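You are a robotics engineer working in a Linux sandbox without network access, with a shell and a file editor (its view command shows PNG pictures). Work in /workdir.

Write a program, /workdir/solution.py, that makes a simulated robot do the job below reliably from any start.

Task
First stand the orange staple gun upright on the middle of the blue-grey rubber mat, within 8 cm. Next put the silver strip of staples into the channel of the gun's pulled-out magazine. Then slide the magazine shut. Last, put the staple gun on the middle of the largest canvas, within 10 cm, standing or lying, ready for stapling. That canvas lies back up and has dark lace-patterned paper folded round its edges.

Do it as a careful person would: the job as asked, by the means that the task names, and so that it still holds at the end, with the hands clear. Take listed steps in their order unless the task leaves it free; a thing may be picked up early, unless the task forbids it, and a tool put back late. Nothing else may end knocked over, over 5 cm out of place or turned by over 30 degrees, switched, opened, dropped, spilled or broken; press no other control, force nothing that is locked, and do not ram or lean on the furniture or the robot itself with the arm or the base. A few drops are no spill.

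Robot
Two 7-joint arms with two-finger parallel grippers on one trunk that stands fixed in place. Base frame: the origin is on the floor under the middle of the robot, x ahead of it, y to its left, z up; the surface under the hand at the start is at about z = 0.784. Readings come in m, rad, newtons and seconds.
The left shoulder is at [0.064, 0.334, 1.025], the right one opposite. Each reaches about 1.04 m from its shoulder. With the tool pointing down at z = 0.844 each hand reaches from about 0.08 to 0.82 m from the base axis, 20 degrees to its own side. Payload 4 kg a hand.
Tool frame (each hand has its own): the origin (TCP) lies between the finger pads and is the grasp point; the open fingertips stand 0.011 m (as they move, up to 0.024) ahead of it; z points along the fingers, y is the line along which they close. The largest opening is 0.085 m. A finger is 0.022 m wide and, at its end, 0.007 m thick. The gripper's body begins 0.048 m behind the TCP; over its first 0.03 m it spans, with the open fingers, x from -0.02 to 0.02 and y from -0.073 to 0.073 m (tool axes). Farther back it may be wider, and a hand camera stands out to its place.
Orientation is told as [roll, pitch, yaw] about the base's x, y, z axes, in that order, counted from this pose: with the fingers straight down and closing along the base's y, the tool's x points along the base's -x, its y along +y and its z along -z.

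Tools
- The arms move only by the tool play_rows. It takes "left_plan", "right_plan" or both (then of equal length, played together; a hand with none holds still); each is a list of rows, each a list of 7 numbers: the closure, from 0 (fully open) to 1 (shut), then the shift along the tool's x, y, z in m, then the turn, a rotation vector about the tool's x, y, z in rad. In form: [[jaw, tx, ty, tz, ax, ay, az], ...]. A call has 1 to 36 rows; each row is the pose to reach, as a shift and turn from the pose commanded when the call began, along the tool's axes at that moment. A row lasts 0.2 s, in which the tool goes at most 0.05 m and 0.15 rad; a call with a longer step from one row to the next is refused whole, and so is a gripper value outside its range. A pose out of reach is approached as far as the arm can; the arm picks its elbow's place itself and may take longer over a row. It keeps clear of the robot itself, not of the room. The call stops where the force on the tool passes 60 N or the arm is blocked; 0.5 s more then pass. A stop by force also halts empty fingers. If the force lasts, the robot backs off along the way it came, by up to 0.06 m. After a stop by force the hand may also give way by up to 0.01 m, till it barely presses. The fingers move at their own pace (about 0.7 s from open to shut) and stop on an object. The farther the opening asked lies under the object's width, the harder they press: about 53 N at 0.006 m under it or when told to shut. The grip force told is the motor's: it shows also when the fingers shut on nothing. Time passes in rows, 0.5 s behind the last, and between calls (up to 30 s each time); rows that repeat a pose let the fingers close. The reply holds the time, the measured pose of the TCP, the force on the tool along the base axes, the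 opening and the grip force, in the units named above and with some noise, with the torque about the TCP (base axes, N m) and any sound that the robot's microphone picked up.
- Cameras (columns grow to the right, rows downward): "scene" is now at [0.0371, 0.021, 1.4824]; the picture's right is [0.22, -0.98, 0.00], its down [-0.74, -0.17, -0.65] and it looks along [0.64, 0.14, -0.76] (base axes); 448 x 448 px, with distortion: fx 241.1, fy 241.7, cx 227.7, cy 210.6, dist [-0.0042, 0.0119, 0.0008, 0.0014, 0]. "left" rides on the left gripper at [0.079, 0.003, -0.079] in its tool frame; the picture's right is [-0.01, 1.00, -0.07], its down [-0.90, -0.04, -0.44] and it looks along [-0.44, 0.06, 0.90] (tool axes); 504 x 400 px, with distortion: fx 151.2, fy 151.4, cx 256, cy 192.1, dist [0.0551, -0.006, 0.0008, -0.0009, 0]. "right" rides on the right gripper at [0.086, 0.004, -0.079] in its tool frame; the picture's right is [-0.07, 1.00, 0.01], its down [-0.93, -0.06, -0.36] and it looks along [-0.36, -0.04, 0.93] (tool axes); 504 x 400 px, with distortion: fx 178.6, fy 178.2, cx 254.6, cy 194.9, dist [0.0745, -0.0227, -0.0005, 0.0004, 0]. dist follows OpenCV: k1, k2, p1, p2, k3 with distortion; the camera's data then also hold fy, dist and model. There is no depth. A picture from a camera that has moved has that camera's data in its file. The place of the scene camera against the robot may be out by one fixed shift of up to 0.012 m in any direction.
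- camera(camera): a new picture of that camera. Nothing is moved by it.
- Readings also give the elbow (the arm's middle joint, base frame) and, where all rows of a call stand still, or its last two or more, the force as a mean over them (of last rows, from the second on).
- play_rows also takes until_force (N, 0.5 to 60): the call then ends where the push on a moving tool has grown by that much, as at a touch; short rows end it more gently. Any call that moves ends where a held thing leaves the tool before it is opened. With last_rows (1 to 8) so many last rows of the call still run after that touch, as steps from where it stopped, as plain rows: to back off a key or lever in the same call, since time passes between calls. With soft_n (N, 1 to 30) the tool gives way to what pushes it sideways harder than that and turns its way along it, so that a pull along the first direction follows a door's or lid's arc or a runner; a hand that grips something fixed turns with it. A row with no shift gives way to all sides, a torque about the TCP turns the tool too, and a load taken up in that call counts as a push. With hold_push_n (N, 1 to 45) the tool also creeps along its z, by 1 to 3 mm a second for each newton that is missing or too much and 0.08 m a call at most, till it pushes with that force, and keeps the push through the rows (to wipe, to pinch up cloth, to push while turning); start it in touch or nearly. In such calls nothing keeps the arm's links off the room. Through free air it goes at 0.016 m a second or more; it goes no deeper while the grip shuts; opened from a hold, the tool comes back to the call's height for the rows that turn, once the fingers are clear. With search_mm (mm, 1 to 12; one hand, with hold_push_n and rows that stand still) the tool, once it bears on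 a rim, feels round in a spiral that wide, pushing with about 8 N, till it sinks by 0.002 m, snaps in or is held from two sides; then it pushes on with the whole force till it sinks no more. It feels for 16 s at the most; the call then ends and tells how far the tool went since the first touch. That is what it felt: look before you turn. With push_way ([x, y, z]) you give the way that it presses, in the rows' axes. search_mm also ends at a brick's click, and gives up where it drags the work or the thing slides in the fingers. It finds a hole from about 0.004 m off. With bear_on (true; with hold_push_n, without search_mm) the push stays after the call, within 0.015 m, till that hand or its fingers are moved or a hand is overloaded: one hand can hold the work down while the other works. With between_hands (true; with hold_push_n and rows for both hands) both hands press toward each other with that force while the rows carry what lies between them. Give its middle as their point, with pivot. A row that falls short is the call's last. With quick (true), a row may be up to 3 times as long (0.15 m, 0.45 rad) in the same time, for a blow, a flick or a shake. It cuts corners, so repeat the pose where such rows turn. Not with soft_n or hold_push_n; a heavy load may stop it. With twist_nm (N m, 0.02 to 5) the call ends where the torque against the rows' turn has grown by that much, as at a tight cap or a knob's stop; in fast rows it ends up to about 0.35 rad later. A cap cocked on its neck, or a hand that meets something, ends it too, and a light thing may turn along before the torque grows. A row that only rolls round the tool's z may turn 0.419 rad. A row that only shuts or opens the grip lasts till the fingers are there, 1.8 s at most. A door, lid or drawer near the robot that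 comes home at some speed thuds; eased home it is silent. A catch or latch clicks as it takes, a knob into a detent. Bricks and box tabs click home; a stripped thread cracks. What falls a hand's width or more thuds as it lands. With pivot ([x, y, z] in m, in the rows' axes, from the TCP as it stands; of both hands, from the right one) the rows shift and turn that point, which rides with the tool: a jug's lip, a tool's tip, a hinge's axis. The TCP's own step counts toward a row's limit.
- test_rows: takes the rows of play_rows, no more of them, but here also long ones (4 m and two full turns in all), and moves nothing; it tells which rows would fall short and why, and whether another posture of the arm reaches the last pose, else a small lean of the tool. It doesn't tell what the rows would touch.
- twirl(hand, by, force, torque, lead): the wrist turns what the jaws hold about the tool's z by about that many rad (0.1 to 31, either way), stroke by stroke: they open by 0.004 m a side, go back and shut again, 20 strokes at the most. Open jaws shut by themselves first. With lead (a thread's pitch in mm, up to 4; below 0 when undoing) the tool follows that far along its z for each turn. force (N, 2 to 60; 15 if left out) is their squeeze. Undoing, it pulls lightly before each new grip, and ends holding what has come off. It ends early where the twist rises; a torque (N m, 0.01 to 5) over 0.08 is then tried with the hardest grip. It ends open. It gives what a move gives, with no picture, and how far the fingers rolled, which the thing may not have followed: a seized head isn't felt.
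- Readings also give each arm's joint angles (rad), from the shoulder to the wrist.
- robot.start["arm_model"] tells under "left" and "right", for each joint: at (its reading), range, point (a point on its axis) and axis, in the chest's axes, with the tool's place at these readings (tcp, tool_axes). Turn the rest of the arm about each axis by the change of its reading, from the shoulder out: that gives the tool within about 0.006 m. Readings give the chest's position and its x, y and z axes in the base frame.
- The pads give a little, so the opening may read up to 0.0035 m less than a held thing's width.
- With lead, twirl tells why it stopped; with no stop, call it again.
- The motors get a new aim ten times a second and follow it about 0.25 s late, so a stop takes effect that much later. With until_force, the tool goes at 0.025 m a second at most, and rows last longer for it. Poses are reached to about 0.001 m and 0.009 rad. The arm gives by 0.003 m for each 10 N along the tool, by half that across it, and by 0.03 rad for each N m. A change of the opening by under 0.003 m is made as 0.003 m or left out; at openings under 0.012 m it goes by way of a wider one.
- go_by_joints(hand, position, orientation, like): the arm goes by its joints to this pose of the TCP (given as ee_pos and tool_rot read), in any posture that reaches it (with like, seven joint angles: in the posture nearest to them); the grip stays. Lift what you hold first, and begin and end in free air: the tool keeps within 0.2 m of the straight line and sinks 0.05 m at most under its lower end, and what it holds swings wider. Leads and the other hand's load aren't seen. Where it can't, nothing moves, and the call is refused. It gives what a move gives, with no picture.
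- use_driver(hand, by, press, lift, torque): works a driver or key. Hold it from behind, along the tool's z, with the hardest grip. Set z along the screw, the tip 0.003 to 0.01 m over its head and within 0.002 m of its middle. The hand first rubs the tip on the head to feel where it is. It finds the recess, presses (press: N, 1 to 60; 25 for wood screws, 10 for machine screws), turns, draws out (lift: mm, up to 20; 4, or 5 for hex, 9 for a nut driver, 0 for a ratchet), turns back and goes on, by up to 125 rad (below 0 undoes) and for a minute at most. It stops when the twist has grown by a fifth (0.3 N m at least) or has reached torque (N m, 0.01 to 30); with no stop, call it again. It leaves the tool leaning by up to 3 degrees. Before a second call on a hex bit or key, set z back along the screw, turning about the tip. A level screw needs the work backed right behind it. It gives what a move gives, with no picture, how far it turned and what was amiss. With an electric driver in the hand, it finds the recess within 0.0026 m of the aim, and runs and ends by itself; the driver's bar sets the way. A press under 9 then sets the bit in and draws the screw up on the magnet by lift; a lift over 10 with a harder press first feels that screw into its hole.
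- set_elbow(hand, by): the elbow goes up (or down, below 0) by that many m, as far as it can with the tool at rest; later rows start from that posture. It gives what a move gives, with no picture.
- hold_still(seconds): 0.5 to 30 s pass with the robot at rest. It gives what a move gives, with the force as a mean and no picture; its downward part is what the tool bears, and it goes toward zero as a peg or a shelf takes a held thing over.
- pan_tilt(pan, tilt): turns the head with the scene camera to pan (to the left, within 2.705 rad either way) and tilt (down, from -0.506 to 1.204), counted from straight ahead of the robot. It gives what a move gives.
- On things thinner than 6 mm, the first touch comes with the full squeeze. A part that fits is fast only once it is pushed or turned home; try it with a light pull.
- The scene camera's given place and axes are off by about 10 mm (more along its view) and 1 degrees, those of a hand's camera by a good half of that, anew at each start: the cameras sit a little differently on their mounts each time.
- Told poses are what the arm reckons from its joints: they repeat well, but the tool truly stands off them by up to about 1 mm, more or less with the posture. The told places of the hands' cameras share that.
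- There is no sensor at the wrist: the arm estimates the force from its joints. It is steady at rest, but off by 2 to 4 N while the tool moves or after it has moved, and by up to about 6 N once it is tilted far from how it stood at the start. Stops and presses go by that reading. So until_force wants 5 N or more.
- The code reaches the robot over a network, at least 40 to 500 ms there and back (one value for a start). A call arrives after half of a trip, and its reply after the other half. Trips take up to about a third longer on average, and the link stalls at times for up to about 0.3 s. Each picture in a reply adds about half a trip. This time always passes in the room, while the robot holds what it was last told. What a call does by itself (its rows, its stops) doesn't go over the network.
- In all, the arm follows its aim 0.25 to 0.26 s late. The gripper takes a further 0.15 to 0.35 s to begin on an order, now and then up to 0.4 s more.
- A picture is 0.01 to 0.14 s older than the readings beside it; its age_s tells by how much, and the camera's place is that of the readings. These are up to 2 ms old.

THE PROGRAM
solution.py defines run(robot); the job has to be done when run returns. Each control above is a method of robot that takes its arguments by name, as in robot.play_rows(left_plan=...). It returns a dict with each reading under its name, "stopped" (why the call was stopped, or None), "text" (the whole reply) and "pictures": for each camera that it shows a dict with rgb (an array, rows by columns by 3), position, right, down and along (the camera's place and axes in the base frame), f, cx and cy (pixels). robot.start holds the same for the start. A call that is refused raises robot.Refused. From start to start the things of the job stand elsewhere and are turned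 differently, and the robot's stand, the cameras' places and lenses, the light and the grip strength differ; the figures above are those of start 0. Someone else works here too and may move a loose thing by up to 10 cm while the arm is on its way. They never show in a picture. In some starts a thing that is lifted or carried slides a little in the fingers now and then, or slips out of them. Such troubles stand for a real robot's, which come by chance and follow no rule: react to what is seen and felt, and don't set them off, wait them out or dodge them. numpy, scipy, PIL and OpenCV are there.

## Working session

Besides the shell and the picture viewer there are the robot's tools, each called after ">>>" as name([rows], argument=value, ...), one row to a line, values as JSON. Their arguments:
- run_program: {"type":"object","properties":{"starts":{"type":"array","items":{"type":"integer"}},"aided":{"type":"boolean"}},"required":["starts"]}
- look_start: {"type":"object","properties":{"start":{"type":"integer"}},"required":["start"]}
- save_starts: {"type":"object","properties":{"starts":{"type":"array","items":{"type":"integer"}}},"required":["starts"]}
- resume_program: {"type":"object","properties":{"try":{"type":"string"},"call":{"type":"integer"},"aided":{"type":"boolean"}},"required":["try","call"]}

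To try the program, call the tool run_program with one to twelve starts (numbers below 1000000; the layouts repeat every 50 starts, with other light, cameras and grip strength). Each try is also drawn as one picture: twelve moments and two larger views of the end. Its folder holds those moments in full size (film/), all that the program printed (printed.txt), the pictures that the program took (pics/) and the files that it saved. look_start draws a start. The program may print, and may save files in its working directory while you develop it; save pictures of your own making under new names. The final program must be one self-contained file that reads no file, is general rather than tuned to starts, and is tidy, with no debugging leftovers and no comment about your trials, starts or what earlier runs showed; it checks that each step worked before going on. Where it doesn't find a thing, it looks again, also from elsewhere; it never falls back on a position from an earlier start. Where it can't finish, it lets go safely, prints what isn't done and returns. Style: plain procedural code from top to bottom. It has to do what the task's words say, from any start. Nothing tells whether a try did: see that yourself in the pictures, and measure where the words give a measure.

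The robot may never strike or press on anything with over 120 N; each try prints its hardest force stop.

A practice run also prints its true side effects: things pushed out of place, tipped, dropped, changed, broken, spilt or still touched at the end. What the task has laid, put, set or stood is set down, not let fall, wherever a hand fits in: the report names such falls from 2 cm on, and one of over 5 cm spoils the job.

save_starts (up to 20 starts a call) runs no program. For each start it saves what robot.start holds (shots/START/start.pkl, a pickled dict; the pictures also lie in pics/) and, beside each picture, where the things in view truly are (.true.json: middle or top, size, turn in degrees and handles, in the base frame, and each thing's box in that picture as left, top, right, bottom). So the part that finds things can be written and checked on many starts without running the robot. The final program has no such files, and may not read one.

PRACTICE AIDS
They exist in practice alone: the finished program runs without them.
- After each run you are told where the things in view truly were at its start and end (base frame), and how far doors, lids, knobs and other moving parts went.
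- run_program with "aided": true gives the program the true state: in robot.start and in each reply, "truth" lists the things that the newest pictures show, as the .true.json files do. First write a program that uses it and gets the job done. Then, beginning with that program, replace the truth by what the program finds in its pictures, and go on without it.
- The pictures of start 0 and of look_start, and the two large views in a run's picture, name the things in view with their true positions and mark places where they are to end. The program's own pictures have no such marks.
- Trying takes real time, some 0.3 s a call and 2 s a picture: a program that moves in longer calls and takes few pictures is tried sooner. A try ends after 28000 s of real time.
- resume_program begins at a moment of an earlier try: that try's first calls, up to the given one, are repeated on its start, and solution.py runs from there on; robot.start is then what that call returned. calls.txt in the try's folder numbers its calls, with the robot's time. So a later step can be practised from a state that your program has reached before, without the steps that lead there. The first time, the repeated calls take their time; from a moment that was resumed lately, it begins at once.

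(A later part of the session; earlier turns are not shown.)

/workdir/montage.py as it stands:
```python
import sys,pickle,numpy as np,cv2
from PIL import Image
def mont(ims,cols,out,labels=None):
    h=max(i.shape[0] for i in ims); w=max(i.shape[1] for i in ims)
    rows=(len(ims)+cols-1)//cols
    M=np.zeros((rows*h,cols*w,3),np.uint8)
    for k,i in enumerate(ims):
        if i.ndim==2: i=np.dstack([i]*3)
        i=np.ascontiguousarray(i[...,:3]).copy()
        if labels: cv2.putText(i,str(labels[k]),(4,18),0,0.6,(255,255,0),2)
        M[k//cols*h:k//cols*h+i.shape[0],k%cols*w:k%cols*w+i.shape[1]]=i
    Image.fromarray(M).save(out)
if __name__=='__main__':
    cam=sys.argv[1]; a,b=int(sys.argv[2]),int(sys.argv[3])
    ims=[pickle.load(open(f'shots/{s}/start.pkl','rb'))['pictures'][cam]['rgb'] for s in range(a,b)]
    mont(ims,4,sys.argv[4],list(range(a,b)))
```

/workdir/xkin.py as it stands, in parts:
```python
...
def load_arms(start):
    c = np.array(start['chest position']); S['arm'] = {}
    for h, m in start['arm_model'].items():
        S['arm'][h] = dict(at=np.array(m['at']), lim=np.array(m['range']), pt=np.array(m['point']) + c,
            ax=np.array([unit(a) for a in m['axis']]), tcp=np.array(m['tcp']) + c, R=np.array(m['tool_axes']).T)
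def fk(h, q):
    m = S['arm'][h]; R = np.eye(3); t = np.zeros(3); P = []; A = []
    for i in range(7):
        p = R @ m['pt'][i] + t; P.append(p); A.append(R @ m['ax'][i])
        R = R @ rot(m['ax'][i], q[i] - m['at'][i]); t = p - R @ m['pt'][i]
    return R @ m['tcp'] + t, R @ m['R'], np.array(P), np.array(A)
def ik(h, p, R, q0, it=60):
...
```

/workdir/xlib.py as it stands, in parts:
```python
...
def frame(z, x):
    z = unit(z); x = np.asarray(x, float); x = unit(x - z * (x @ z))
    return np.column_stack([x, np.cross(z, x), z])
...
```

```bash
cd /workdir; for s in 1 2 3 4 5 6; do echo == $s; grep -e INHAND -e MOVED -e LOST runs/009_start$s/printed.txt | cut -c1-110 | uniq; done;  grep -v "^ *$" runs/009_start1/printed.txt | tail -7 | cut -c1-250;  grep -v "^ *$" runs/009_start6/printed.txt | tail -9 | cut -c1-250
```

```text
== 1
GUN MOVED
  INHAND [-0.0292  0.0858  0.0129] [-0.9144 -0.4049  0.0022] [ 0.4049 -0.9144 -0.0005] 0.0259
  INHAND [-0.0295  0.0854  0.0127] [-0.9119 -0.4103  0.0032] [ 0.4103 -0.912  -0.0003] 0.0259
  INHAND [-0.0294  0.086   0.0129] [-0.9144 -0.4047  0.0051] [ 0.4047 -0.9144 -0.0079] 0.0259
  INHAND [-0.029   0.0865  0.0131] [-0.9131 -0.4078  0.0052] [ 0.4078 -0.9131 -0.0042] 0.0259
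  INHAND [-0.0288  0.0865  0.0128] [-0.9147 -0.4041  0.0057] [ 0.4041 -0.9147 -0.0043] 0.0259
  INHAND [-0.0284  0.0858  0.0122] [-0.9143 -0.405   0.0079] [ 0.405  -0.9143  0.0039] 0.0259
  INHAND strip (array([ 0.0003, -0.0003,  0.023 ]), 0) 0.0112
  INHAND strip (array([ 0.0004, -0.0001,  0.0222]), 1) 0.0112
  INHAND strip (array([ 0.0004, -0.0003,  0.0222]), 0) 0.0112
  INHAND strip (array([0.0005, 0.0002, 0.0229]), 0) 0.0112
  INHAND strip (array([ 0.0008, -0.    ,  0.0224]), 0) 0.0112
  INHAND strip (array([-0.0001, -0.    ,  0.023 ]), 0) 0.0112
  INHAND [-0.1196  0.1413  0.0693] [-0.7275 -0.6365  0.2563] [ 0.6373 -0.7652 -0.0913] 0.0
LOST
== 2
  INHAND [-0.0285  0.0858  0.0133] [-0.9125 -0.409   0.0034] [ 0.409  -0.9125 -0.0013] 0.0259
  INHAND [-0.0291  0.086   0.0132] [-0.9136 -0.4064  0.0103] [ 0.4065 -0.9137  0.0014] 0.0259
  INHAND [-0.0292  0.0859  0.0133] [-0.9116 -0.411   0.0042] [ 0.411  -0.9116 -0.    ] 0.0259
  INHAND [-0.0281  0.0866  0.0134] [-0.9151 -0.4032  0.0045] [ 0.4032 -0.9151 -0.0015] 0.0259
  INHAND [-0.029   0.086   0.0132] [-0.9139 -0.4059  0.0007] [ 0.4059 -0.9139 -0.0034] 0.0259
  INHAND [-0.0276  0.0853  0.0133] [-0.9163 -0.4004  0.0099] [ 0.4004 -0.9164 -0.0015] 0.0259
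  INHAND strip (array([0.    , 0.0002, 0.0228]), 0) 0.0115
  INHAND strip (array([0.0004, 0.0001, 0.0225]), 0) 0.0113
  INHAND strip (array([0.0003, 0.0006, 0.0226]), 0) 0.0113
  INHAND strip (array([0.0004, 0.0001, 0.0228]), 0) 0.0113
  INHAND strip (array([-0.0003, -0.0001,  0.0223]), 0) 0.0113
  INHAND strip (array([ 0.0002, -0.    ,  0.0218]), 0) 0.0113
  INHAND [-0.1486  0.0982  0.0895] [-0.5069 -0.7491  0.4265] [ 0.7546 -0.6248 -0.2007] 0.0
LOST
== 3
  INHAND [-0.0291  0.0861  0.0137] [-0.909  -0.4168  0.0003] [ 0.4168 -0.909  -0.0001] 0.0261
  INHAND [-0.03    0.086   0.0139] [-0.9093 -0.4161 -0.0084] [ 0.4161 -0.9093  0.0026] 0.0261
  INHAND [-0.0293  0.0851  0.0135] [-0.9113 -0.4117 -0.0034] [ 0.4117 -0.9113  0.0082] 0.0261
  INHAND [-0.0284  0.0855  0.0141] [-0.9155 -0.4023 -0.0039] [ 0.4023 -0.9155  0.0019] 0.0261
  INHAND [-0.0287  0.0867  0.0151] [-0.9155 -0.4023 -0.0039] [ 0.4023 -0.9155  0.0019] 0.0261
  INHAND [-0.0236  0.0868  0.0151] [-0.9253 -0.3793  0.0073] [ 0.3792 -0.9253 -0.0096] 0.0257
  INHAND strip (array([0.0002, 0.0008, 0.0224]), 0) 0.0113
  INHAND strip (array([-0.    ,  0.0004,  0.0219]), 1) 0.0113
  INHAND strip (array([0.0002, 0.0005, 0.0232]), 0) 0.0113
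  INHAND strip (array([0.0002, 0.0003, 0.0235]), 0) 0.0113
  INHAND strip (array([0.0006, 0.0001, 0.0235]), 1) 0.0113
  INHAND strip (array([-0.0003,  0.0006,  0.0239]), 1) 0.0113
  INHAND [-0.1072  0.1552  0.0655] [-0.7762 -0.5969  0.2032] [ 0.5988 -0.7987 -0.059 ] 0.0
LOST
== 4
  INHAND [-0.0297  0.0852  0.013 ] [-0.9126 -0.4089 -0.0025] [ 0.4089 -0.9126  0.0001] 0.0261
  INHAND [-0.0292  0.0846  0.0124] [-0.913  -0.4078 -0.0059] [ 0.4078 -0.9131  0.0045] 0.0261
  INHAND [-0.0227  0.0866  0.0185] [-0.9249 -0.3784  0.0366] [ 0.3781 -0.9256 -0.0171] 0.0255
  INHAND [-0.021   0.0879  0.0185] [-0.9211 -0.3874  0.0394] [ 0.3869 -0.9219 -0.02  ] 0.0255
  INHAND [-0.0207  0.0874  0.0175] [-0.9231 -0.3825  0.0401] [ 0.3823 -0.924  -0.0136] 0.0255
  INHAND [-0.021   0.0867  0.017 ] [-0.9262 -0.3746  0.0426] [ 0.3743 -0.9272 -0.0145] 0.0255
  INHAND strip (array([ 0.0001, -0.0003,  0.0219]), 0) 0.0113
  INHAND strip (array([0.0004, 0.0002, 0.0215]), 0) 0.0113
  INHAND strip (array([ 0.0001, -0.0001,  0.0217]), 0) 0.0113
  INHAND strip (array([-0.0003, -0.0002,  0.0218]), 0) 0.0113
  INHAND strip (array([-0.0005,  0.0005,  0.0214]), 0) 0.0113
  INHAND strip (array([0.0003, 0.    , 0.0217]), 0) 0.0113
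  INHAND [-0.0764  0.1771  0.0655] [-0.8833 -0.4629  0.0741] [ 0.4636 -0.886  -0.0096] 0.0
LOST
== 5
GUN MOVED
  INHAND [-0.0294  0.085   0.0126] [-0.9109 -0.4126 -0.0021] [ 0.4126 -0.9109 -0.001 ] 0.0259
  INHAND [-0.0291  0.0854  0.0135] [-0.9148 -0.4037  0.0097] [ 0.4036 -0.9149 -0.0066] 0.0259
  INHAND [-0.0289  0.0858  0.0141] [-0.9149 -0.4035  0.0102] [ 0.4034 -0.915  -0.0119] 0.0259
  INHAND [-0.0289  0.0863  0.0137] [-0.9134 -0.4068  0.0113] [ 0.4067 -0.9135 -0.0097] 0.0259
  INHAND [-0.0283  0.0865  0.0136] [-0.9155 -0.4022  0.0091] [ 0.4021 -0.9155 -0.0133] 0.0259
  INHAND [-0.0286  0.085   0.0124] [-0.9135 -0.4069  0.0063] [ 0.4068 -0.9134 -0.0143] 0.0259
  INHAND strip (array([0.0002, 0.001 , 0.0235]), 0) 0.0112
  INHAND strip (array([0.0002, 0.0007, 0.0235]), 0) 0.0112
  INHAND strip (array([0.0001, 0.0007, 0.0232]), 0) 0.0112
  INHAND strip (array([-0.0001,  0.0011,  0.0234]), 0) 0.0112
  INHAND strip (array([-0.0001,  0.0003,  0.0231]), 1) 0.0112
  INHAND strip (array([0.0002, 0.0009, 0.0229]), 0) 0.0112
  INHAND [-0.0986  0.16    0.0631] [-0.8247 -0.5481  0.1396] [ 0.5489 -0.8351 -0.0366] 0.0
LOST
== 6
  INHAND [-0.0297  0.0848  0.0133] [-0.9089 -0.4171 -0.0023] [ 0.4171 -0.9089  0.001 ] 0.0259
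  INHAND [-0.0291  0.085   0.0143] [-0.9139 -0.4056  0.0173] [ 0.4055 -0.9141 -0.0052] 0.0259
  INHAND [-0.0283  0.0852  0.0143] [-0.9121 -0.4097  0.0114] [ 0.4096 -0.9122 -0.013 ] 0.0259
  INHAND [-0.0272  0.0876  0.0176] [-0.9235 -0.3806  0.0479] [ 0.3798 -0.9247 -0.026 ] 0.0256
  INHAND [-0.0267  0.0874  0.0172] [-0.9256 -0.376   0.0431] [ 0.3753 -0.9266 -0.023 ] 0.0256
  INHAND [-0.0262  0.0872  0.0172] [-0.926  -0.375   0.0441] [ 0.3744 -0.927  -0.023 ] 0.0256
  INHAND strip (array([ 0.0011, -0.0004,  0.023 ]), 0) 0.0115
  INHAND strip (array([ 0.0004, -0.0004,  0.0231]), 0) 0.0115
  INHAND strip (array([ 0.0365, -0.0353,  0.0626]), 0) 0.0
LOST
{'name': 'strip of staples', 'centre': [0.399, 0.151, 0.787], 'size': [0.011, 0.06, 0.008], 'yaw': 180.0, 'tilt': 0, 'foot_top_z': [0.783, 0.791]}
move right t 126.0 [ 0.3474 -0.018   0.9712] err [-0.0491  0.1364  0.093 ] 1.7429 F [0.5, -0.9, 0.0] T [0.09, -0.04, 0.42] open 0.0549 0.0  None [1.148, 0.988, -0.649, 2.527, -1.401, -2.046, -1.025]
move right t 127.3 [ 0.3477 -0.0172  0.9703] err [-0.0496  0.0538  0.1258] 1.7326 F [0.0, -1.6, -0.2] T [0.21, -0.05, 0.52] open 0.0549 0.0  None [1.148, 0.99, -0.646, 2.531, -1.391, -2.044, -1.018]
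grip right 0.0 57.4 [0.2, -1.9, 0.3] None [ 0.3479 -0.0173  0.9702]
  INHAND [-0.1196  0.1413  0.0693] [-0.7275 -0.6365  0.2563] [ 0.6373 -0.7652 -0.0913] 0.0
LOST
    gun [0.398, -0.003, 0.839] 0 U [0.01, 1.0, 0.0] W [-1.0, 0.01, 0.0] mag 0.095 []
move left t 89.7 [0.3424 0.3075 0.8099] err [-0.0007  0.     -0.0002] 0.0105 F [2.0, 1.4, 0.0] T [-0.21, 0.22, 0.0] open 0.0275 0.1  None [0.356, 0.414, 0.36, 2.37, -0.374, 0.4, -1.485]
grip left 0.0115 23.7 [1.6, 0.8, -0.9] None [0.3425 0.307  0.81  ]
  INHAND strip (array([ 0.0011, -0.0004,  0.023 ]), 0) 0.0115
move left t 92.0 [0.3435 0.3077 0.8471] err [ 0.0004  0.0002 -0.    ] 0.0025 F [-0.5, 0.3, -0.7] T [-0.09, -0.24, 0.09] open 0.0115 24.2  None [0.45, 0.312, 0.466, 2.318, -0.264, 0.56, -1.595]
  INHAND strip (array([ 0.0004, -0.0004,  0.0231]), 0) 0.0115
move left t 95.4 [0.515  0.1421 0.849 ] err [-0.0288  0.0282 -0.001 ] 0.0484 F [-0.9, -0.1, -0.4] T [-0.14, -0.07, 0.04] open 0.0 18.6 stopped in row 9 (left hand): the held thing left the tool; the comman None [0.625, 0.663, 0.368, 1.628, -0.274, 0.
  INHAND strip (array([ 0.0365, -0.0353,  0.0626]), 0) 0.0
LOST
    gun [0.535, -0.128, 0.849] 0 U [0.04, 1.0, 0.0] W [-1.0, 0.04, 0.0] mag 0.0946 []
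```

```bash
cd /workdir; grep "right\|byj" runs/009_start1/printed.txt | sed -e 's/ F .* open/ open/' | cut -c1-220 | tail -12;  grep -v "^ *$" runs/009_start4/printed.txt | sed -e 's/ T .* open/ open/' -e 's/None \[.*//' | tail -18 | head -12| cut -c1-200; ls runs/009_start4/*.pkl | xargs -n1 basename | tr '\n' ' '; cat > mk.py <<'E'
import sys,glob,pickle,numpy as np,cv2
from montage import mont
out,cols,sc=sys.argv[1],int(sys.argv[2]),float(sys.argv[3]); a=sys.argv[4:]; box=None
if ',' in a[0]: box=list(map(int,a.pop(0).split(',')))
ims=[]
for f in a:
    r=pickle.load(open(f,'rb')); im=(list(r['pictures'].values())[0] if 'pictures' in r else r)['rgb']
    if box: im=im[box[1]:box[3],box[0]:box[2]]
    ims.append(cv2.resize(im,None,fx=sc,fy=sc,interpolation=cv2.INTER_CUBIC if sc>=1 else cv2.INTER_AREA))
mont(ims,cols,out,[f.replace('runs/','').replace('start','')[:-4] for f in a])
E
python3 mk.py v/a.png 4 2 150,70,350,300 runs/009_start4/*_ch?.pkl
```

```text
move right t 67.0 [ 0.6394 -0.2054  0.841 ] err [ 0.0006 -0.0006 -0.0001] 0.0051 open 0.0259 79.4  None [0.162, 0.878, -0.093, 1.173, 0.073, 1.124, -0.915]
move right t 70.4 [ 0.6387 -0.2041  0.8862] err [-0.0001  0.0007  0.0001] 0.007 open 0.0259 79.9  None [-0.314, 0.646, -0.543, 1.998, -0.035, -0.12, -0.642]
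move right t 75.2 [ 0.5502 -0.1016  0.9082] err [ 0.0002 -0.0016  0.0002] 0.0077 open 0.0259 80.1  None [0.749, 1.127, -0.182, 2.307, -0.862, -1.88, -1.239]
move right t 78.1 [0.3853 0.0083 0.894 ] err [0.0003 0.0013 0.    ] 0.007 open 0.0259 79.9  None [1.396, 1.145, -0.162, 2.138, -1.487, -1.737, -1.257]
move right t 82.6 [0.3855 0.0071 0.8713] err [0.0005 0.0001 0.0123] 0.0103 open 0.0259 79.8 stopped in row 11 (right hand): the force on the tool changed by as mu None [1.4, 1.204, -0.152, 2.114, -1.484, -1.731, -1.302]
grip right 0.0441 0.0 [0.7, -1.8, 1.7] None [0.3848 0.0085 0.8702]
move right t 87.3 [0.3348 0.008  0.8712] err [ 0.     -0.0005  0.001 ] 0.0047 open 0.0441 0.1  None [1.545, 1.204, -0.159, 2.115, -1.623, -1.712, -1.318]
move right t 89.2 [0.3352 0.0084 0.9701] err [ 0.0004 -0.0001 -0.0001] 0.0044 open 0.0441 0.0  None [1.525, 0.922, -0.194, 2.204, -1.639, -1.724, -1.124]
move right t 92.5 [ 0.3475 -0.0181  0.9713] err [-0.0785  0.1839 -0.0082] 2.4594 open 0.0441 0.0  None [1.147, 0.988, -0.651, 2.527, -1.4, -2.046, -1.025]
move right t 126.0 [ 0.3474 -0.018   0.9712] err [-0.0491  0.1364  0.093 ] 1.7429 open 0.0549 0.0  None [1.148, 0.988, -0.649, 2.527, -1.401, -2.046, -1.025]
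move right t 127.3 [ 0.3477 -0.0172  0.9703] err [-0.0496  0.0538  0.1258] 1.7326 open 0.0549 0.0  None [1.148, 0.99, -0.646, 2.531, -1.391, -2.044, -1.018]
grip right 0.0 57.4 [0.2, -1.9, 0.3] None [ 0.3479 -0.0173  0.9702]
move left t 100.8 [0.403  0.1449 0.8537] err [ 0.0002 -0.001   0.0007] 0.003 F [1.5, 1.5, 0.2] open 0.0113 95.7  
  INHAND strip (array([ 0.0001, -0.0001,  0.0217]), 0) 0.0113
move left t 102.5 [0.3982 0.0574 0.8518] err [-0.001   0.0014 -0.0012] 0.0048 F [1.8, 3.6, 0.6] open 0.0113 95.5  
  INHAND strip (array([-0.0003, -0.0002,  0.0218]), 0) 0.0113
move left t 103.6 [0.4004 0.0561 0.8382] err [0.0012 0.0001 0.0012] 0.0117 F [1.8, 1.7, 2.6] open 0.0113 95.8  
move left t 104.5 [0.3995 0.0566 0.8374] err [0.0003 0.0006 0.0004] 0.0037 F [2.7, 3.9, 4.1] open 0.0113 95.4  
  INHAND strip (array([-0.0005,  0.0005,  0.0214]), 0) 0.0113
move left t 107.9 [0.3989 0.0558 0.8287] err [-0.0003 -0.0002  0.0137] 0.0063 F [3.1, 1.4, 1.9] open 0.0113 95.3 stopped in row 12 (left hand): the force on the tool changed by as muc 
  INHAND strip (array([0.0003, 0.    , 0.0217]), 0) 0.0113
grip left 0.02 0.5 [2.6, 2.7, 0.2] 
move left t 110.8 [0.3991 0.055  0.8646] err [-0.0001 -0.001  -0.0004] 0.0173 F [1.3, -0.8, -2.0] open 0.0432 0.3  
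{'name': 'strip of staples', 'centre': [0.398, 0.056, 0.801], 'size': [0.011, 0.06, 0.008], 'yaw': -30.0, 'tilt': 90, 'foot_top_z': [0.795, 0.806]}
s01_scene.pkl s02_L.pkl s03_L.pkl s04_L.pkl s05_L.pkl s06_L.pkl s07_C.pkl s08_R.pkl s09_R.pkl s10_R.pkl s11_R.pkl s12_pregrasp.pkl s13_held.pkl s14_stood.pkl s15_scene.pkl s16_strip1.pkl s17_strip2.pkl s18_ch1.pkl s19_ch2.pkl s20_ch3.pkl s21_ch4.pkl s22_nose1.pkl s23_nose2.pkl s24_lost.pkl s25_scene.pkl start.pkl 
```

View /workdir/v/a.png

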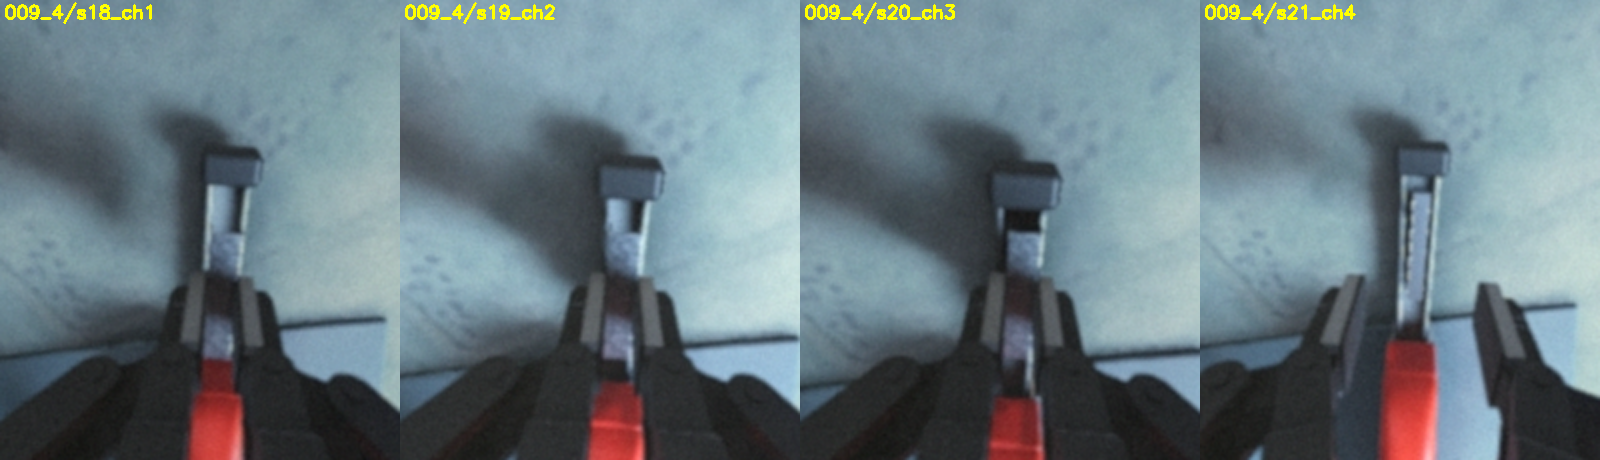

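```bash
cd /workdir; cat > t1.py <<'E'
exec(open('xlib.py').read()); exec(open('xkin.py').read())
load_arms(pickle.load(open('shots/1/start.pkl','rb')))
Z=np.array([0,0,1.]); U=np.array([0,1.,0])
a=np.radians(25); Rs=frame([1,0,0],-(np.cos(a)*U-np.sin(a)*Z))
a=np.radians(22); Rh=frame(np.cos(a)*U-np.sin(a)*Z,Z)
pts=np.array([[0,y,z] for y in(-.04,.04) for z in (0.02,)]+[[0,y,-0.06] for y in(-.075,.075)]+[[0.1,y,-0.08] for y in(-.05,.05)]+[[x,y,z] for x in(-.04,.04) for y in (-.04,.04) for z in(-.15,-.23,-.31)])
for m in [(0.39,-0.09),(0.39,-0.01),(0.39,0.17),(0.46,0.19),(0.45,-0.03),(0.53,-0.12),(0.51,0.1)]:
    o=np.array([*m,0.789])
    qa=ik('right',o+[-0.063,0.008+max(0,-0.03-m[1]),0.25],Rs,[1.525,0.8,-0.194,2.204,-1.639,-1.724,-1.124])
    qm=ik('right',np.array([0.45,-0.34,1.05]),frame(-Z,[0,1,0]),[-0.3,0.7,-1.0,1.5,0.6,1.4,0])
    g=o-0.068*U+0.065*Z
    qb=ik('right',g-0.1*Rh[:,2]+0.06*Z,Rh,[-0.59,1.4,-1.4,1.805,0.956,0.668,0.827])
    print(m,qa,qm,qb)
    for A,B in ((qa,qm),(qm,qb)):
        c=[];zz=[];dev=[]
        pa,pb=fk('right',A)[0],fk('right',B)[0]
        for t in np.linspace(0,1,41):
            p,R,P,_=fk('right',A+(B-A)*t); X=p+pts@R.T-o
            d=np.maximum(np.maximum(np.array([-.014,-.095,0])-X,X-np.array([.014,.1,.15])),0); c.append(np.linalg.norm(d,axis=1).min()); zz.append(X[:,2].min()); dev.append(np.linalg.norm(p-pa-(pb-pa)*t))
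        print('   clear %.3f at %d  z %.3f dev %.2f'%(min(c),np.argmin(c),min(zz),max(dev)),P[3])
E
python3 t1.py
```

```text
(0.39, -0.09) [ 1.5377  0.7057 -0.225   2.31   -1.6905 -1.7325 -1.0156] [-0.9088  0.5659 -1.4346  1.5872  0.5623  1.4841  1.0153] [-1.3088  1.6297 -1.7363  2.0227  0.5741  1.0115  1.0772]
   clear 0.013 at 3  z 0.064 dev 0.40 [ 0.1868 -0.5102  1.3833]
   clear 0.054 at 40  z 0.123 dev 0.06 [ 0.1565 -0.7391  1.0063]
(0.39, -0.01) [ 1.5351  0.7152 -0.2192  2.2466 -1.6736 -1.7351 -0.9604] [-0.9088  0.5659 -1.4346  1.5872  0.5623  1.4841  1.0153] [-1.1513  1.58   -1.6922  2.1407  0.6738  0.7499  0.924 ]
   clear 0.003 at 6  z 0.075 dev 0.39 [ 0.1868 -0.5102  1.3833]
   clear 0.054 at 40  z 0.113 dev 0.08 [ 0.2199 -0.7191  1.0272]
(0.39, 0.17) [ 1.5409  0.8932 -0.1817  1.6278 -1.5566 -1.7347 -0.5104] [-0.9088  0.5659 -1.4346  1.5872  0.5623  1.4841  1.0153] [-0.6478  1.2867 -1.4248  2.2039  0.9447  0.115   0.4951]
   clear 0.008 at 7  z 0.157 dev 0.37 [ 0.1868 -0.5102  1.3833]
   clear 0.054 at 40  z 0.102 dev 0.11 [ 0.3741 -0.581   1.1488]
(0.46, 0.19) [ 1.4284  0.917  -0.149   1.5544 -1.4567 -1.6304 -0.4522] [-0.9088  0.5659 -1.4346  1.5872  0.5623  1.4841  1.0153] [-0.5762  1.4144 -1.5123  1.9667  0.867   0.3277  0.6291]
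   clear 0.016 at 7  z 0.164 dev 0.34 [ 0.1868 -0.5102  1.3833]
   clear 0.054 at 40  z 0.121 dev 0.08 [ 0.4014 -0.5652  1.0966]
(0.45, -0.03) [ 1.397   0.6958 -0.1523  2.3196 -1.5017 -1.6596 -0.9965] [-0.9088  0.5659 -1.4346  1.5872  0.5623  1.4841  1.0153] [-1.0921  1.5995 -1.7026  1.9313  0.6219  0.8845  1.0284]
   clear 0.010 at 12  z 0.069 dev 0.37 [ 0.1868 -0.5102  1.3833]
   clear 0.054 at 40  z 0.129 dev 0.06 [ 0.2426 -0.709   1.019 ]
(0.53, -0.12) [ 1.2157  0.6954 -0.0599  2.2755 -1.2599 -1.5548 -0.9591] [-0.9088  0.5659 -1.4346  1.5872  0.5623  1.4841  1.0153] [-1.0651  1.6205 -1.7351  1.5305  0.5392  1.2205  1.2316]
   clear 0.023 at 3  z 0.080 dev 0.33 [ 0.1868 -0.5102  1.3833]
   clear 0.050 at 35  z 0.155 dev 0.02 [ 0.2525 -0.7038  1.0102]
(0.51, 0.1) [ 1.302   0.8061 -0.1349  1.8678 -1.3709 -1.5766 -0.6528] [-0.9088  0.5659 -1.4346  1.5872  0.5623  1.4841  1.0153] [-0.7438  1.5448 -1.6388  1.8156  0.7211  0.6579  0.8918]
   clear 0.000 at 6  z 0.139 dev 0.32 [ 0.1868 -0.5102  1.3833]
   clear 0.054 at 40  z 0.136 dev 0.05 [ 0.3611 -0.6234  1.0421]
```

```bash
cd /workdir && ls && cat xlib.py xkin.py x6.py
```

```text
mc.py
mk.py
montage.py
mp.py
pics
runs
shots
solution.py
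start0
t1.py
tr.py
v
vis0.py
x1.py
x2.py
x3.py
x4.py
x5.py
x6.py
xkin.py
xlib.py
import pickle
import numpy as np
import cv2
from scipy.spatial.transform import Rotation as Rot
np.set_printoptions(precision=4, suppress=True, linewidth=200)
DOWN = np.diag([-1.0, 1.0, -1.0])
S = {}
def unit(v):
    v = np.asarray(v, float); return v / np.linalg.norm(v)
def rv(axis, a): return Rot.from_rotvec(unit(axis) * a).as_matrix()
def frame(z, x):
    z = unit(z); x = np.asarray(x, float); x = unit(x - z * (x @ z))
    return np.column_stack([x, np.cross(z, x), z])
def init(robot):
    S['robot'] = robot; S['r'] = robot.start; S['n'] = 0
    if 'left_ee_pos' not in robot.start: S['r'] = robot.hold_still(seconds=0.5)
    S['jaw'] = {h: (1.0 if S['r'][h + '_finger_force'] > 5 else float(np.clip(1 - S['r'][h + '_opening'] / 0.085, 0, 1))) for h in ('left', 'right')}
def pose(h):
    r = S['r']
    return np.array(r[h + '_ee_pos']), Rot.from_euler('xyz', r[h + '_tool_rot']).as_matrix() @ DOWN
def rows_to(h, p, R, jaw=None, step=0.04, turn=0.13):
    p0, R0 = pose(h)
    if p is None: p = p0
    if R is None: R = R0
    if jaw is None: jaw = S['jaw'][h]
    d = R0.T @ (np.array(p) - p0); w = Rot.from_matrix(R0.T @ R).as_rotvec()
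    n = int(max(1, np.ceil(np.linalg.norm(d) / step), np.ceil(np.linalg.norm(w) / turn)))
    return [[float(jaw)] + list(map(float, d * k / n)) + list(map(float, w * k / n)) for k in range(1, n + 1)]
def move(h, p=None, R=None, jaw=None, step=0.04, turn=0.13, **kw):
    if p is None: p = pose(h)[0]
    if R is None: R = pose(h)[1]
    while True:
        rows = rows_to(h, p, R, jaw, step, turn)
        S['jaw'][h] = rows[0][0]
        r = S['r'] = S['robot'].play_rows(**{h + '_plan': rows[:36]}, **kw)
        if len(rows) <= 36 or r['stopped']: break
    q, Q = pose(h)
    print('move', h, 't', r['time_s'], q, 'err', q - p, round(float(Rot.from_matrix(Q.T @ R).magnitude()), 4), 'F', r[h + '_ft_force'], 'T', r[h + '_wrist_torque'], 'open', r[h + '_opening'], r[h + '_finger_force'], (r['stopped'] or '')[:70], r.get('sound'), r[h+'_joint angles'])
    return r
def grip(h, jaw):
    S['jaw'][h] = jaw
    r = S['r'] = S['robot'].play_rows(**{h + '_plan': [[jaw, 0, 0, 0, 0, 0, 0]]})
    print('grip', h, r[h + '_opening'], r[h + '_finger_force'], r[h + '_ft_force'], r['stopped'], pose(h)[0])
    return r
def shot(cam, name=None):
    r = dict(S['r']); r.update(S['robot'].camera(camera=cam))
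    S['n'] += 1
    pickle.dump(r, open('s%02d_%s.pkl' % (S['n'], name or cam), 'wb'))
    return r
def things(r):
    t = r['truth']
    if isinstance(t, dict): t = t.get('things', t)
    return {x['name']: x for x in t}
def rot(axis, a):
    x, y, z = axis
    K = np.array([[0, -z, y], [z, 0, -x], [-y, x, 0]])
    return np.eye(3) + np.sin(a) * K + (1 - np.cos(a)) * K @ K
def load_arms(start):
    c = np.array(start['chest position']); S['arm'] = {}
    for h, m in start['arm_model'].items():
        S['arm'][h] = dict(at=np.array(m['at']), lim=np.array(m['range']), pt=np.array(m['point']) + c,
            ax=np.array([unit(a) for a in m['axis']]), tcp=np.array(m['tcp']) + c, R=np.array(m['tool_axes']).T)
def fk(h, q):
    m = S['arm'][h]; R = np.eye(3); t = np.zeros(3); P = []; A = []
    for i in range(7):
        p = R @ m['pt'][i] + t; P.append(p); A.append(R @ m['ax'][i])
        R = R @ rot(m['ax'][i], q[i] - m['at'][i]); t = p - R @ m['pt'][i]
    return R @ m['tcp'] + t, R @ m['R'], np.array(P), np.array(A)
def ik(h, p, R, q0, it=60):
    lim = S['arm'][h]['lim']; q = np.array(q0, float)
    for _ in range(it):
        t, Q, P, A = fk(h, q)
        e = np.r_[p - t, 0.3 * cv2.Rodrigues(R @ Q.T)[0].ravel()]
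        if np.linalg.norm(e) < 2e-4: return q
        J = np.vstack([np.cross(A, t - P).T, 0.3 * A.T])
        d = J.T @ np.linalg.solve(J @ J.T + 1e-4 * np.eye(6), e)
        q = np.clip(q + d * min(1, 0.5 / np.abs(d).max()), lim[:, 0], lim[:, 1])
    return None
def byj(h, p, R, like=None):
    kw = {} if like is None else dict(like=[float(x) for x in like])
    r = S['r'] = S['robot'].go_by_joints(hand=h, position=[float(x) for x in p], orientation=[float(x) for x in Rot.from_matrix(R @ DOWN).as_euler('xyz')], **kw)
    print('byj', r['time_s'], pose(h)[0] - p, like, r[h + '_joint angles'], r['stopped'], r[h + '_elbow'], r[h + '_ft_force'], r[h + '_wrist_torque'])
def tell(pic=False):
    T = things(shot('scene') if pic else S['r'])
    g, m, l = T.get('staple gun', {}), T.get('staple magazine', {}), T.get('staple gun lever', {})
    print('    gun', g.get('centre'), g.get('tilt'), 'U', m.get('axis'), 'W', l.get('axis'), 'mag', m.get('now'), [x for x in S['r']['text'].split('\n') if 'heard' in x])
    return T
Z = np.array([0, 0, 1.])
def head(a): return np.array([np.cos(np.radians(a)), np.sin(np.radians(a)), 0])
def view(h, at, dist, az, tilt, name):
    x = head(az); t = np.radians(tilt)
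    R = frame(-np.cos(t) * Z + np.sin(t) * x, x)
    p = np.array(at) - R @ (np.array([0.08, 0, -0.078]) + dist * unit([-0.14, 0, 1]))
    move(h, p, R); return shot(h, name)
def gun_true():
    S['r'] = S['robot'].hold_still(seconds=0.5); T = things(S['r'])
    U = unit(T['staple magazine']['axis']); W = unit(T['staple gun lever']['axis']); V = unit(np.cross(U, W))
    return np.array(T['staple gun']['centre']) - 0.0595 * V, U, V, np.cross(V, U)
def rel(h, d, **kw):
    R = pose(h)[1]; d = R.T @ d; n = int(np.ceil(np.linalg.norm(d) / 0.005))
    r = S['r'] = S['robot'].play_rows(**{h + '_plan': [[S['jaw'][h], *map(float, d * k / n), 0, 0, 0] for k in range(1, n + 1)]}, **kw)
    print('rel', pose(h)[0], r[h + '_ft_force'], r['right_ft_force'], r['stopped'])
def inhand(h='right'):
    p, R = pose(h)
    if h == 'right':
        o, U, V, W = gun_true(); print('  INHAND', R.T @ (o - p), R.T @ U, R.T @ V, S['r'][h + '_opening'])
    else:
        s = things(S['r']).get('strip of staples'); print('  INHAND strip', s and (R.T @ (s['centre'] - p), s['tilt']), S['r'][h + '_opening'])
    if S['r'][h + '_opening'] < 0.005:
        print('LOST'); S['robot'].hold_still(seconds=1); shot(h, 'lost'); tell(True); raise StopIteration
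def job(robot):
    init(robot); load_arms(robot.start); pickle.dump(robot.start, open('start.pkl', 'wb'))
    T = things(robot.start); tz = T['iron rest']['top'][2] - 0.006
    g = np.array(T['staple gun']['centre']); cv = np.array(T['large canvas']['centre'])
    R = frame(-Z, head(0))
    p = np.array([0.38, 0.34, 1.02]); byj('left', p, R, ik('left', p, R, [0, .4, 0, 1.6, 0, 1.2, 0]))
    p = np.array([0.42, -0.34, 1.02]); byj('right', p, R, ik('right', p, R, [0, .4, 0, 1.6, 0, 1.2, 0]))
    S['r'] = robot.pan_tilt(pan=0, tilt=0.9); shot('scene', 'scene')
    view('left', [0.45, 0.17, 0.784], 0.25, -80, 0, 'L'); view('left', [0.36, 0.28, 0.784], 0.25, 0, -15, 'L'); view('left', [0.58, 0.25, 0.784], 0.25, 0, 25, 'L')
    view('left', [0.45, 0.2, 0.784], 0.25, 90, -15, 'L'); view('left', [0.42, 0.38, 0.784], 0.25, 90, 20, 'L')
    move('left', [0.35, 0.5, 1.0], frame(-Z, head(90)))
    view('right', cv, 0.38, 15, 35, 'C')
    c = g * [1, 1, 0] + [-0.03, 0.02, 0.784]
    view('right', c, 0.24, 80, 0, 'R'); view('right', c, 0.24, 0, 25, 'R'); view('right', c, 0.22, 0, -15, 'R'); view('right', c, 0.22, -80, 15, 'R')
    for k in range(3):
        o, U, V, W = gun_true(); a = np.radians(25)
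        R = frame(-W, -(np.cos(a) * U - np.sin(a) * V)); p = o + 0.008 * U + 0.090 * V + 0.013 * W
        move('right', p + 0.045 * W, R, jaw=0.48); shot('right', 'pregrasp')
        if np.linalg.norm(gun_true()[0] - o) < 0.004: break
        print('GUN MOVED')
    move('right', p, R, until_force=10); grip('right', 1.0); inhand()
    move('right', p + [0, 0, 0.04], R, step=0.02); inhand()
    move('right', p + [0, 0, 0.085], rv(U, -np.pi / 4) @ R); inhand()
    Rs = np.column_stack([head(90), Z, head(180)]) @ np.column_stack([U, V, W]).T @ R
    m = np.array(things(S['r'])['iron rest']['top']); m[0] = max(m[0], 0.39)
    move('right', [0.55, max(-0.1, m[1] - 0.1), tz + 0.135], Rs); inhand()
    q = m + [-0.013, 0.008, 0.09]
    move('right', q + 0.025 * Z, Rs); shot('right', 'held'); inhand()
    move('right', q - 0.01 * Z, Rs, until_force=7, step=0.003); inhand()
    grip('right', 0.48); p = pose('right')[0] - 0.05 * Rs[:, 2]
    move('right', p, Rs, step=0.02); shot('right', 'stood'); tell()
    move('right', p + 0.1 * Z, Rs)
    o, U, V, W = gun_true()
    move('right', o - 0.2 * U + [0.03, 0, 0.2], frame(-Z, U)); T = tell(True)
    s0 = None
    for k in range(3):
        s = T['strip of staples']; d = head(s['yaw'] + 90); s = np.array(s['centre'])
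        if s0 is not None and np.linalg.norm(s - s0) < 0.003: break
        if s0 is not None: print('STRIP MOVED')
        if d @ head(60) < 0: d = -d
        L = frame(-Z, d); s0 = s
        move('left', s + 0.1 * Z - 0.04 * d, L, jaw=0.68); shot('left', 'strip1')
        move('left', s + 0.045 * Z, L); shot('left', 'strip2'); S['r'] = robot.hold_still(seconds=0.5); T = things(S['r'])
    move('left', s + 0.01 * Z, L, step=0.002, until_force=6); p = pose('left')[0]
    move('left', p + 0.003 * Z, L); grip('left', 1.0); inhand('left')
    move('left', p + 0.04 * Z, L, step=0.02); inhand('left')
    o, U, V, W = gun_true(); c = np.array(things(S['r'])['staple channel']['top']) + 0.006 * U; L = frame(-Z, U)
    move('left', c + 0.09 * U + 0.058 * Z, L, step=0.03); inhand('left')
    move('left', c + 0.058 * Z, L, step=0.02); shot('left', 'ch1'); inhand('left')
    c = np.array(things(S['r'])['staple channel']['top']) + 0.006 * U
    move('left', c + 0.042 * Z, L); move('left', c + 0.042 * Z, L); shot('left', 'ch2'); inhand('left')
    move('left', c + 0.02 * Z, L, step=0.001, until_force=5); shot('left', 'ch3'); inhand('left')
    grip('left', 0.76); move('left', c + 0.07 * Z, L, jaw=0.5); print(things(shot('left', 'ch4'))['strip of staples'])
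    o, U, V, W = gun_true()
    a = np.radians(22); R = frame(np.cos(a) * U - np.sin(a) * Z, Z); g = o - 0.068 * U + 0.065 * Z
    move('right', g - 0.09 * R[:, 2], R, jaw=0.35); shot('right', 'nose1')
    move('right', g, R, until_force=10); grip('right', 1.0); shot('right', 'nose2'); inhand()
    L = frame(-np.cos(a) * Z - np.sin(a) * U, U); edge = 0.024 * L[:, 2] - 0.011 * L[:, 0]
    move('left', o + 0.22 * U + 0.05 * Z - edge, L, jaw=1.0); move('left', o + 0.22 * U + 0.014 * Z - edge, L)
    rel('left', -0.09 * U); tell()
    for k in range(10):
        rel('left', -0.004 * U); tell()
        if 'click' in S['r']['text']: break
    rel('left', 0.03 * U)
    move('left', o + 0.17 * U + 0.06 * Z, L, jaw=0.3); shot('left', 'shut')
    move('left', [0.35, 0.5, 1.0], frame(-Z, U))
    p, _ = pose('right'); move('right', p + 0.04 * Z, R, step=0.02); inhand()
    sh = np.array([0.064, -0.334, p[2] + 0.04]); d = (cv - sh) * [1, 1, 0]; r = min(0.925, np.linalg.norm(d) - 0.068); d = unit(d)
    R = rv(Z, np.arctan2(d[1], d[0]) - np.arctan2(U[1], U[0])) @ R
    move('right', sh + min(r, 0.75) * d, R, step=0.02); inhand()
    S['r'] = robot.set_elbow(hand='right', by=1.02 - S['r']['right_elbow'][2]); print(S['r']['right_elbow'])
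    move('right', sh + r * d, R, step=0.015); shot('right', 'over'); inhand()
    move('right', sh + r * d - 0.06 * Z, R, step=0.003, until_force=7); inhand()
    grip('right', 0.35); move('right', pose('right')[0] - 0.08 * R[:, 2], R, step=0.02); shot('right', 'done'); tell(True)
def run(robot):
    try: job(robot)
    except StopIteration: pass
    print(' ' * 2600)
```

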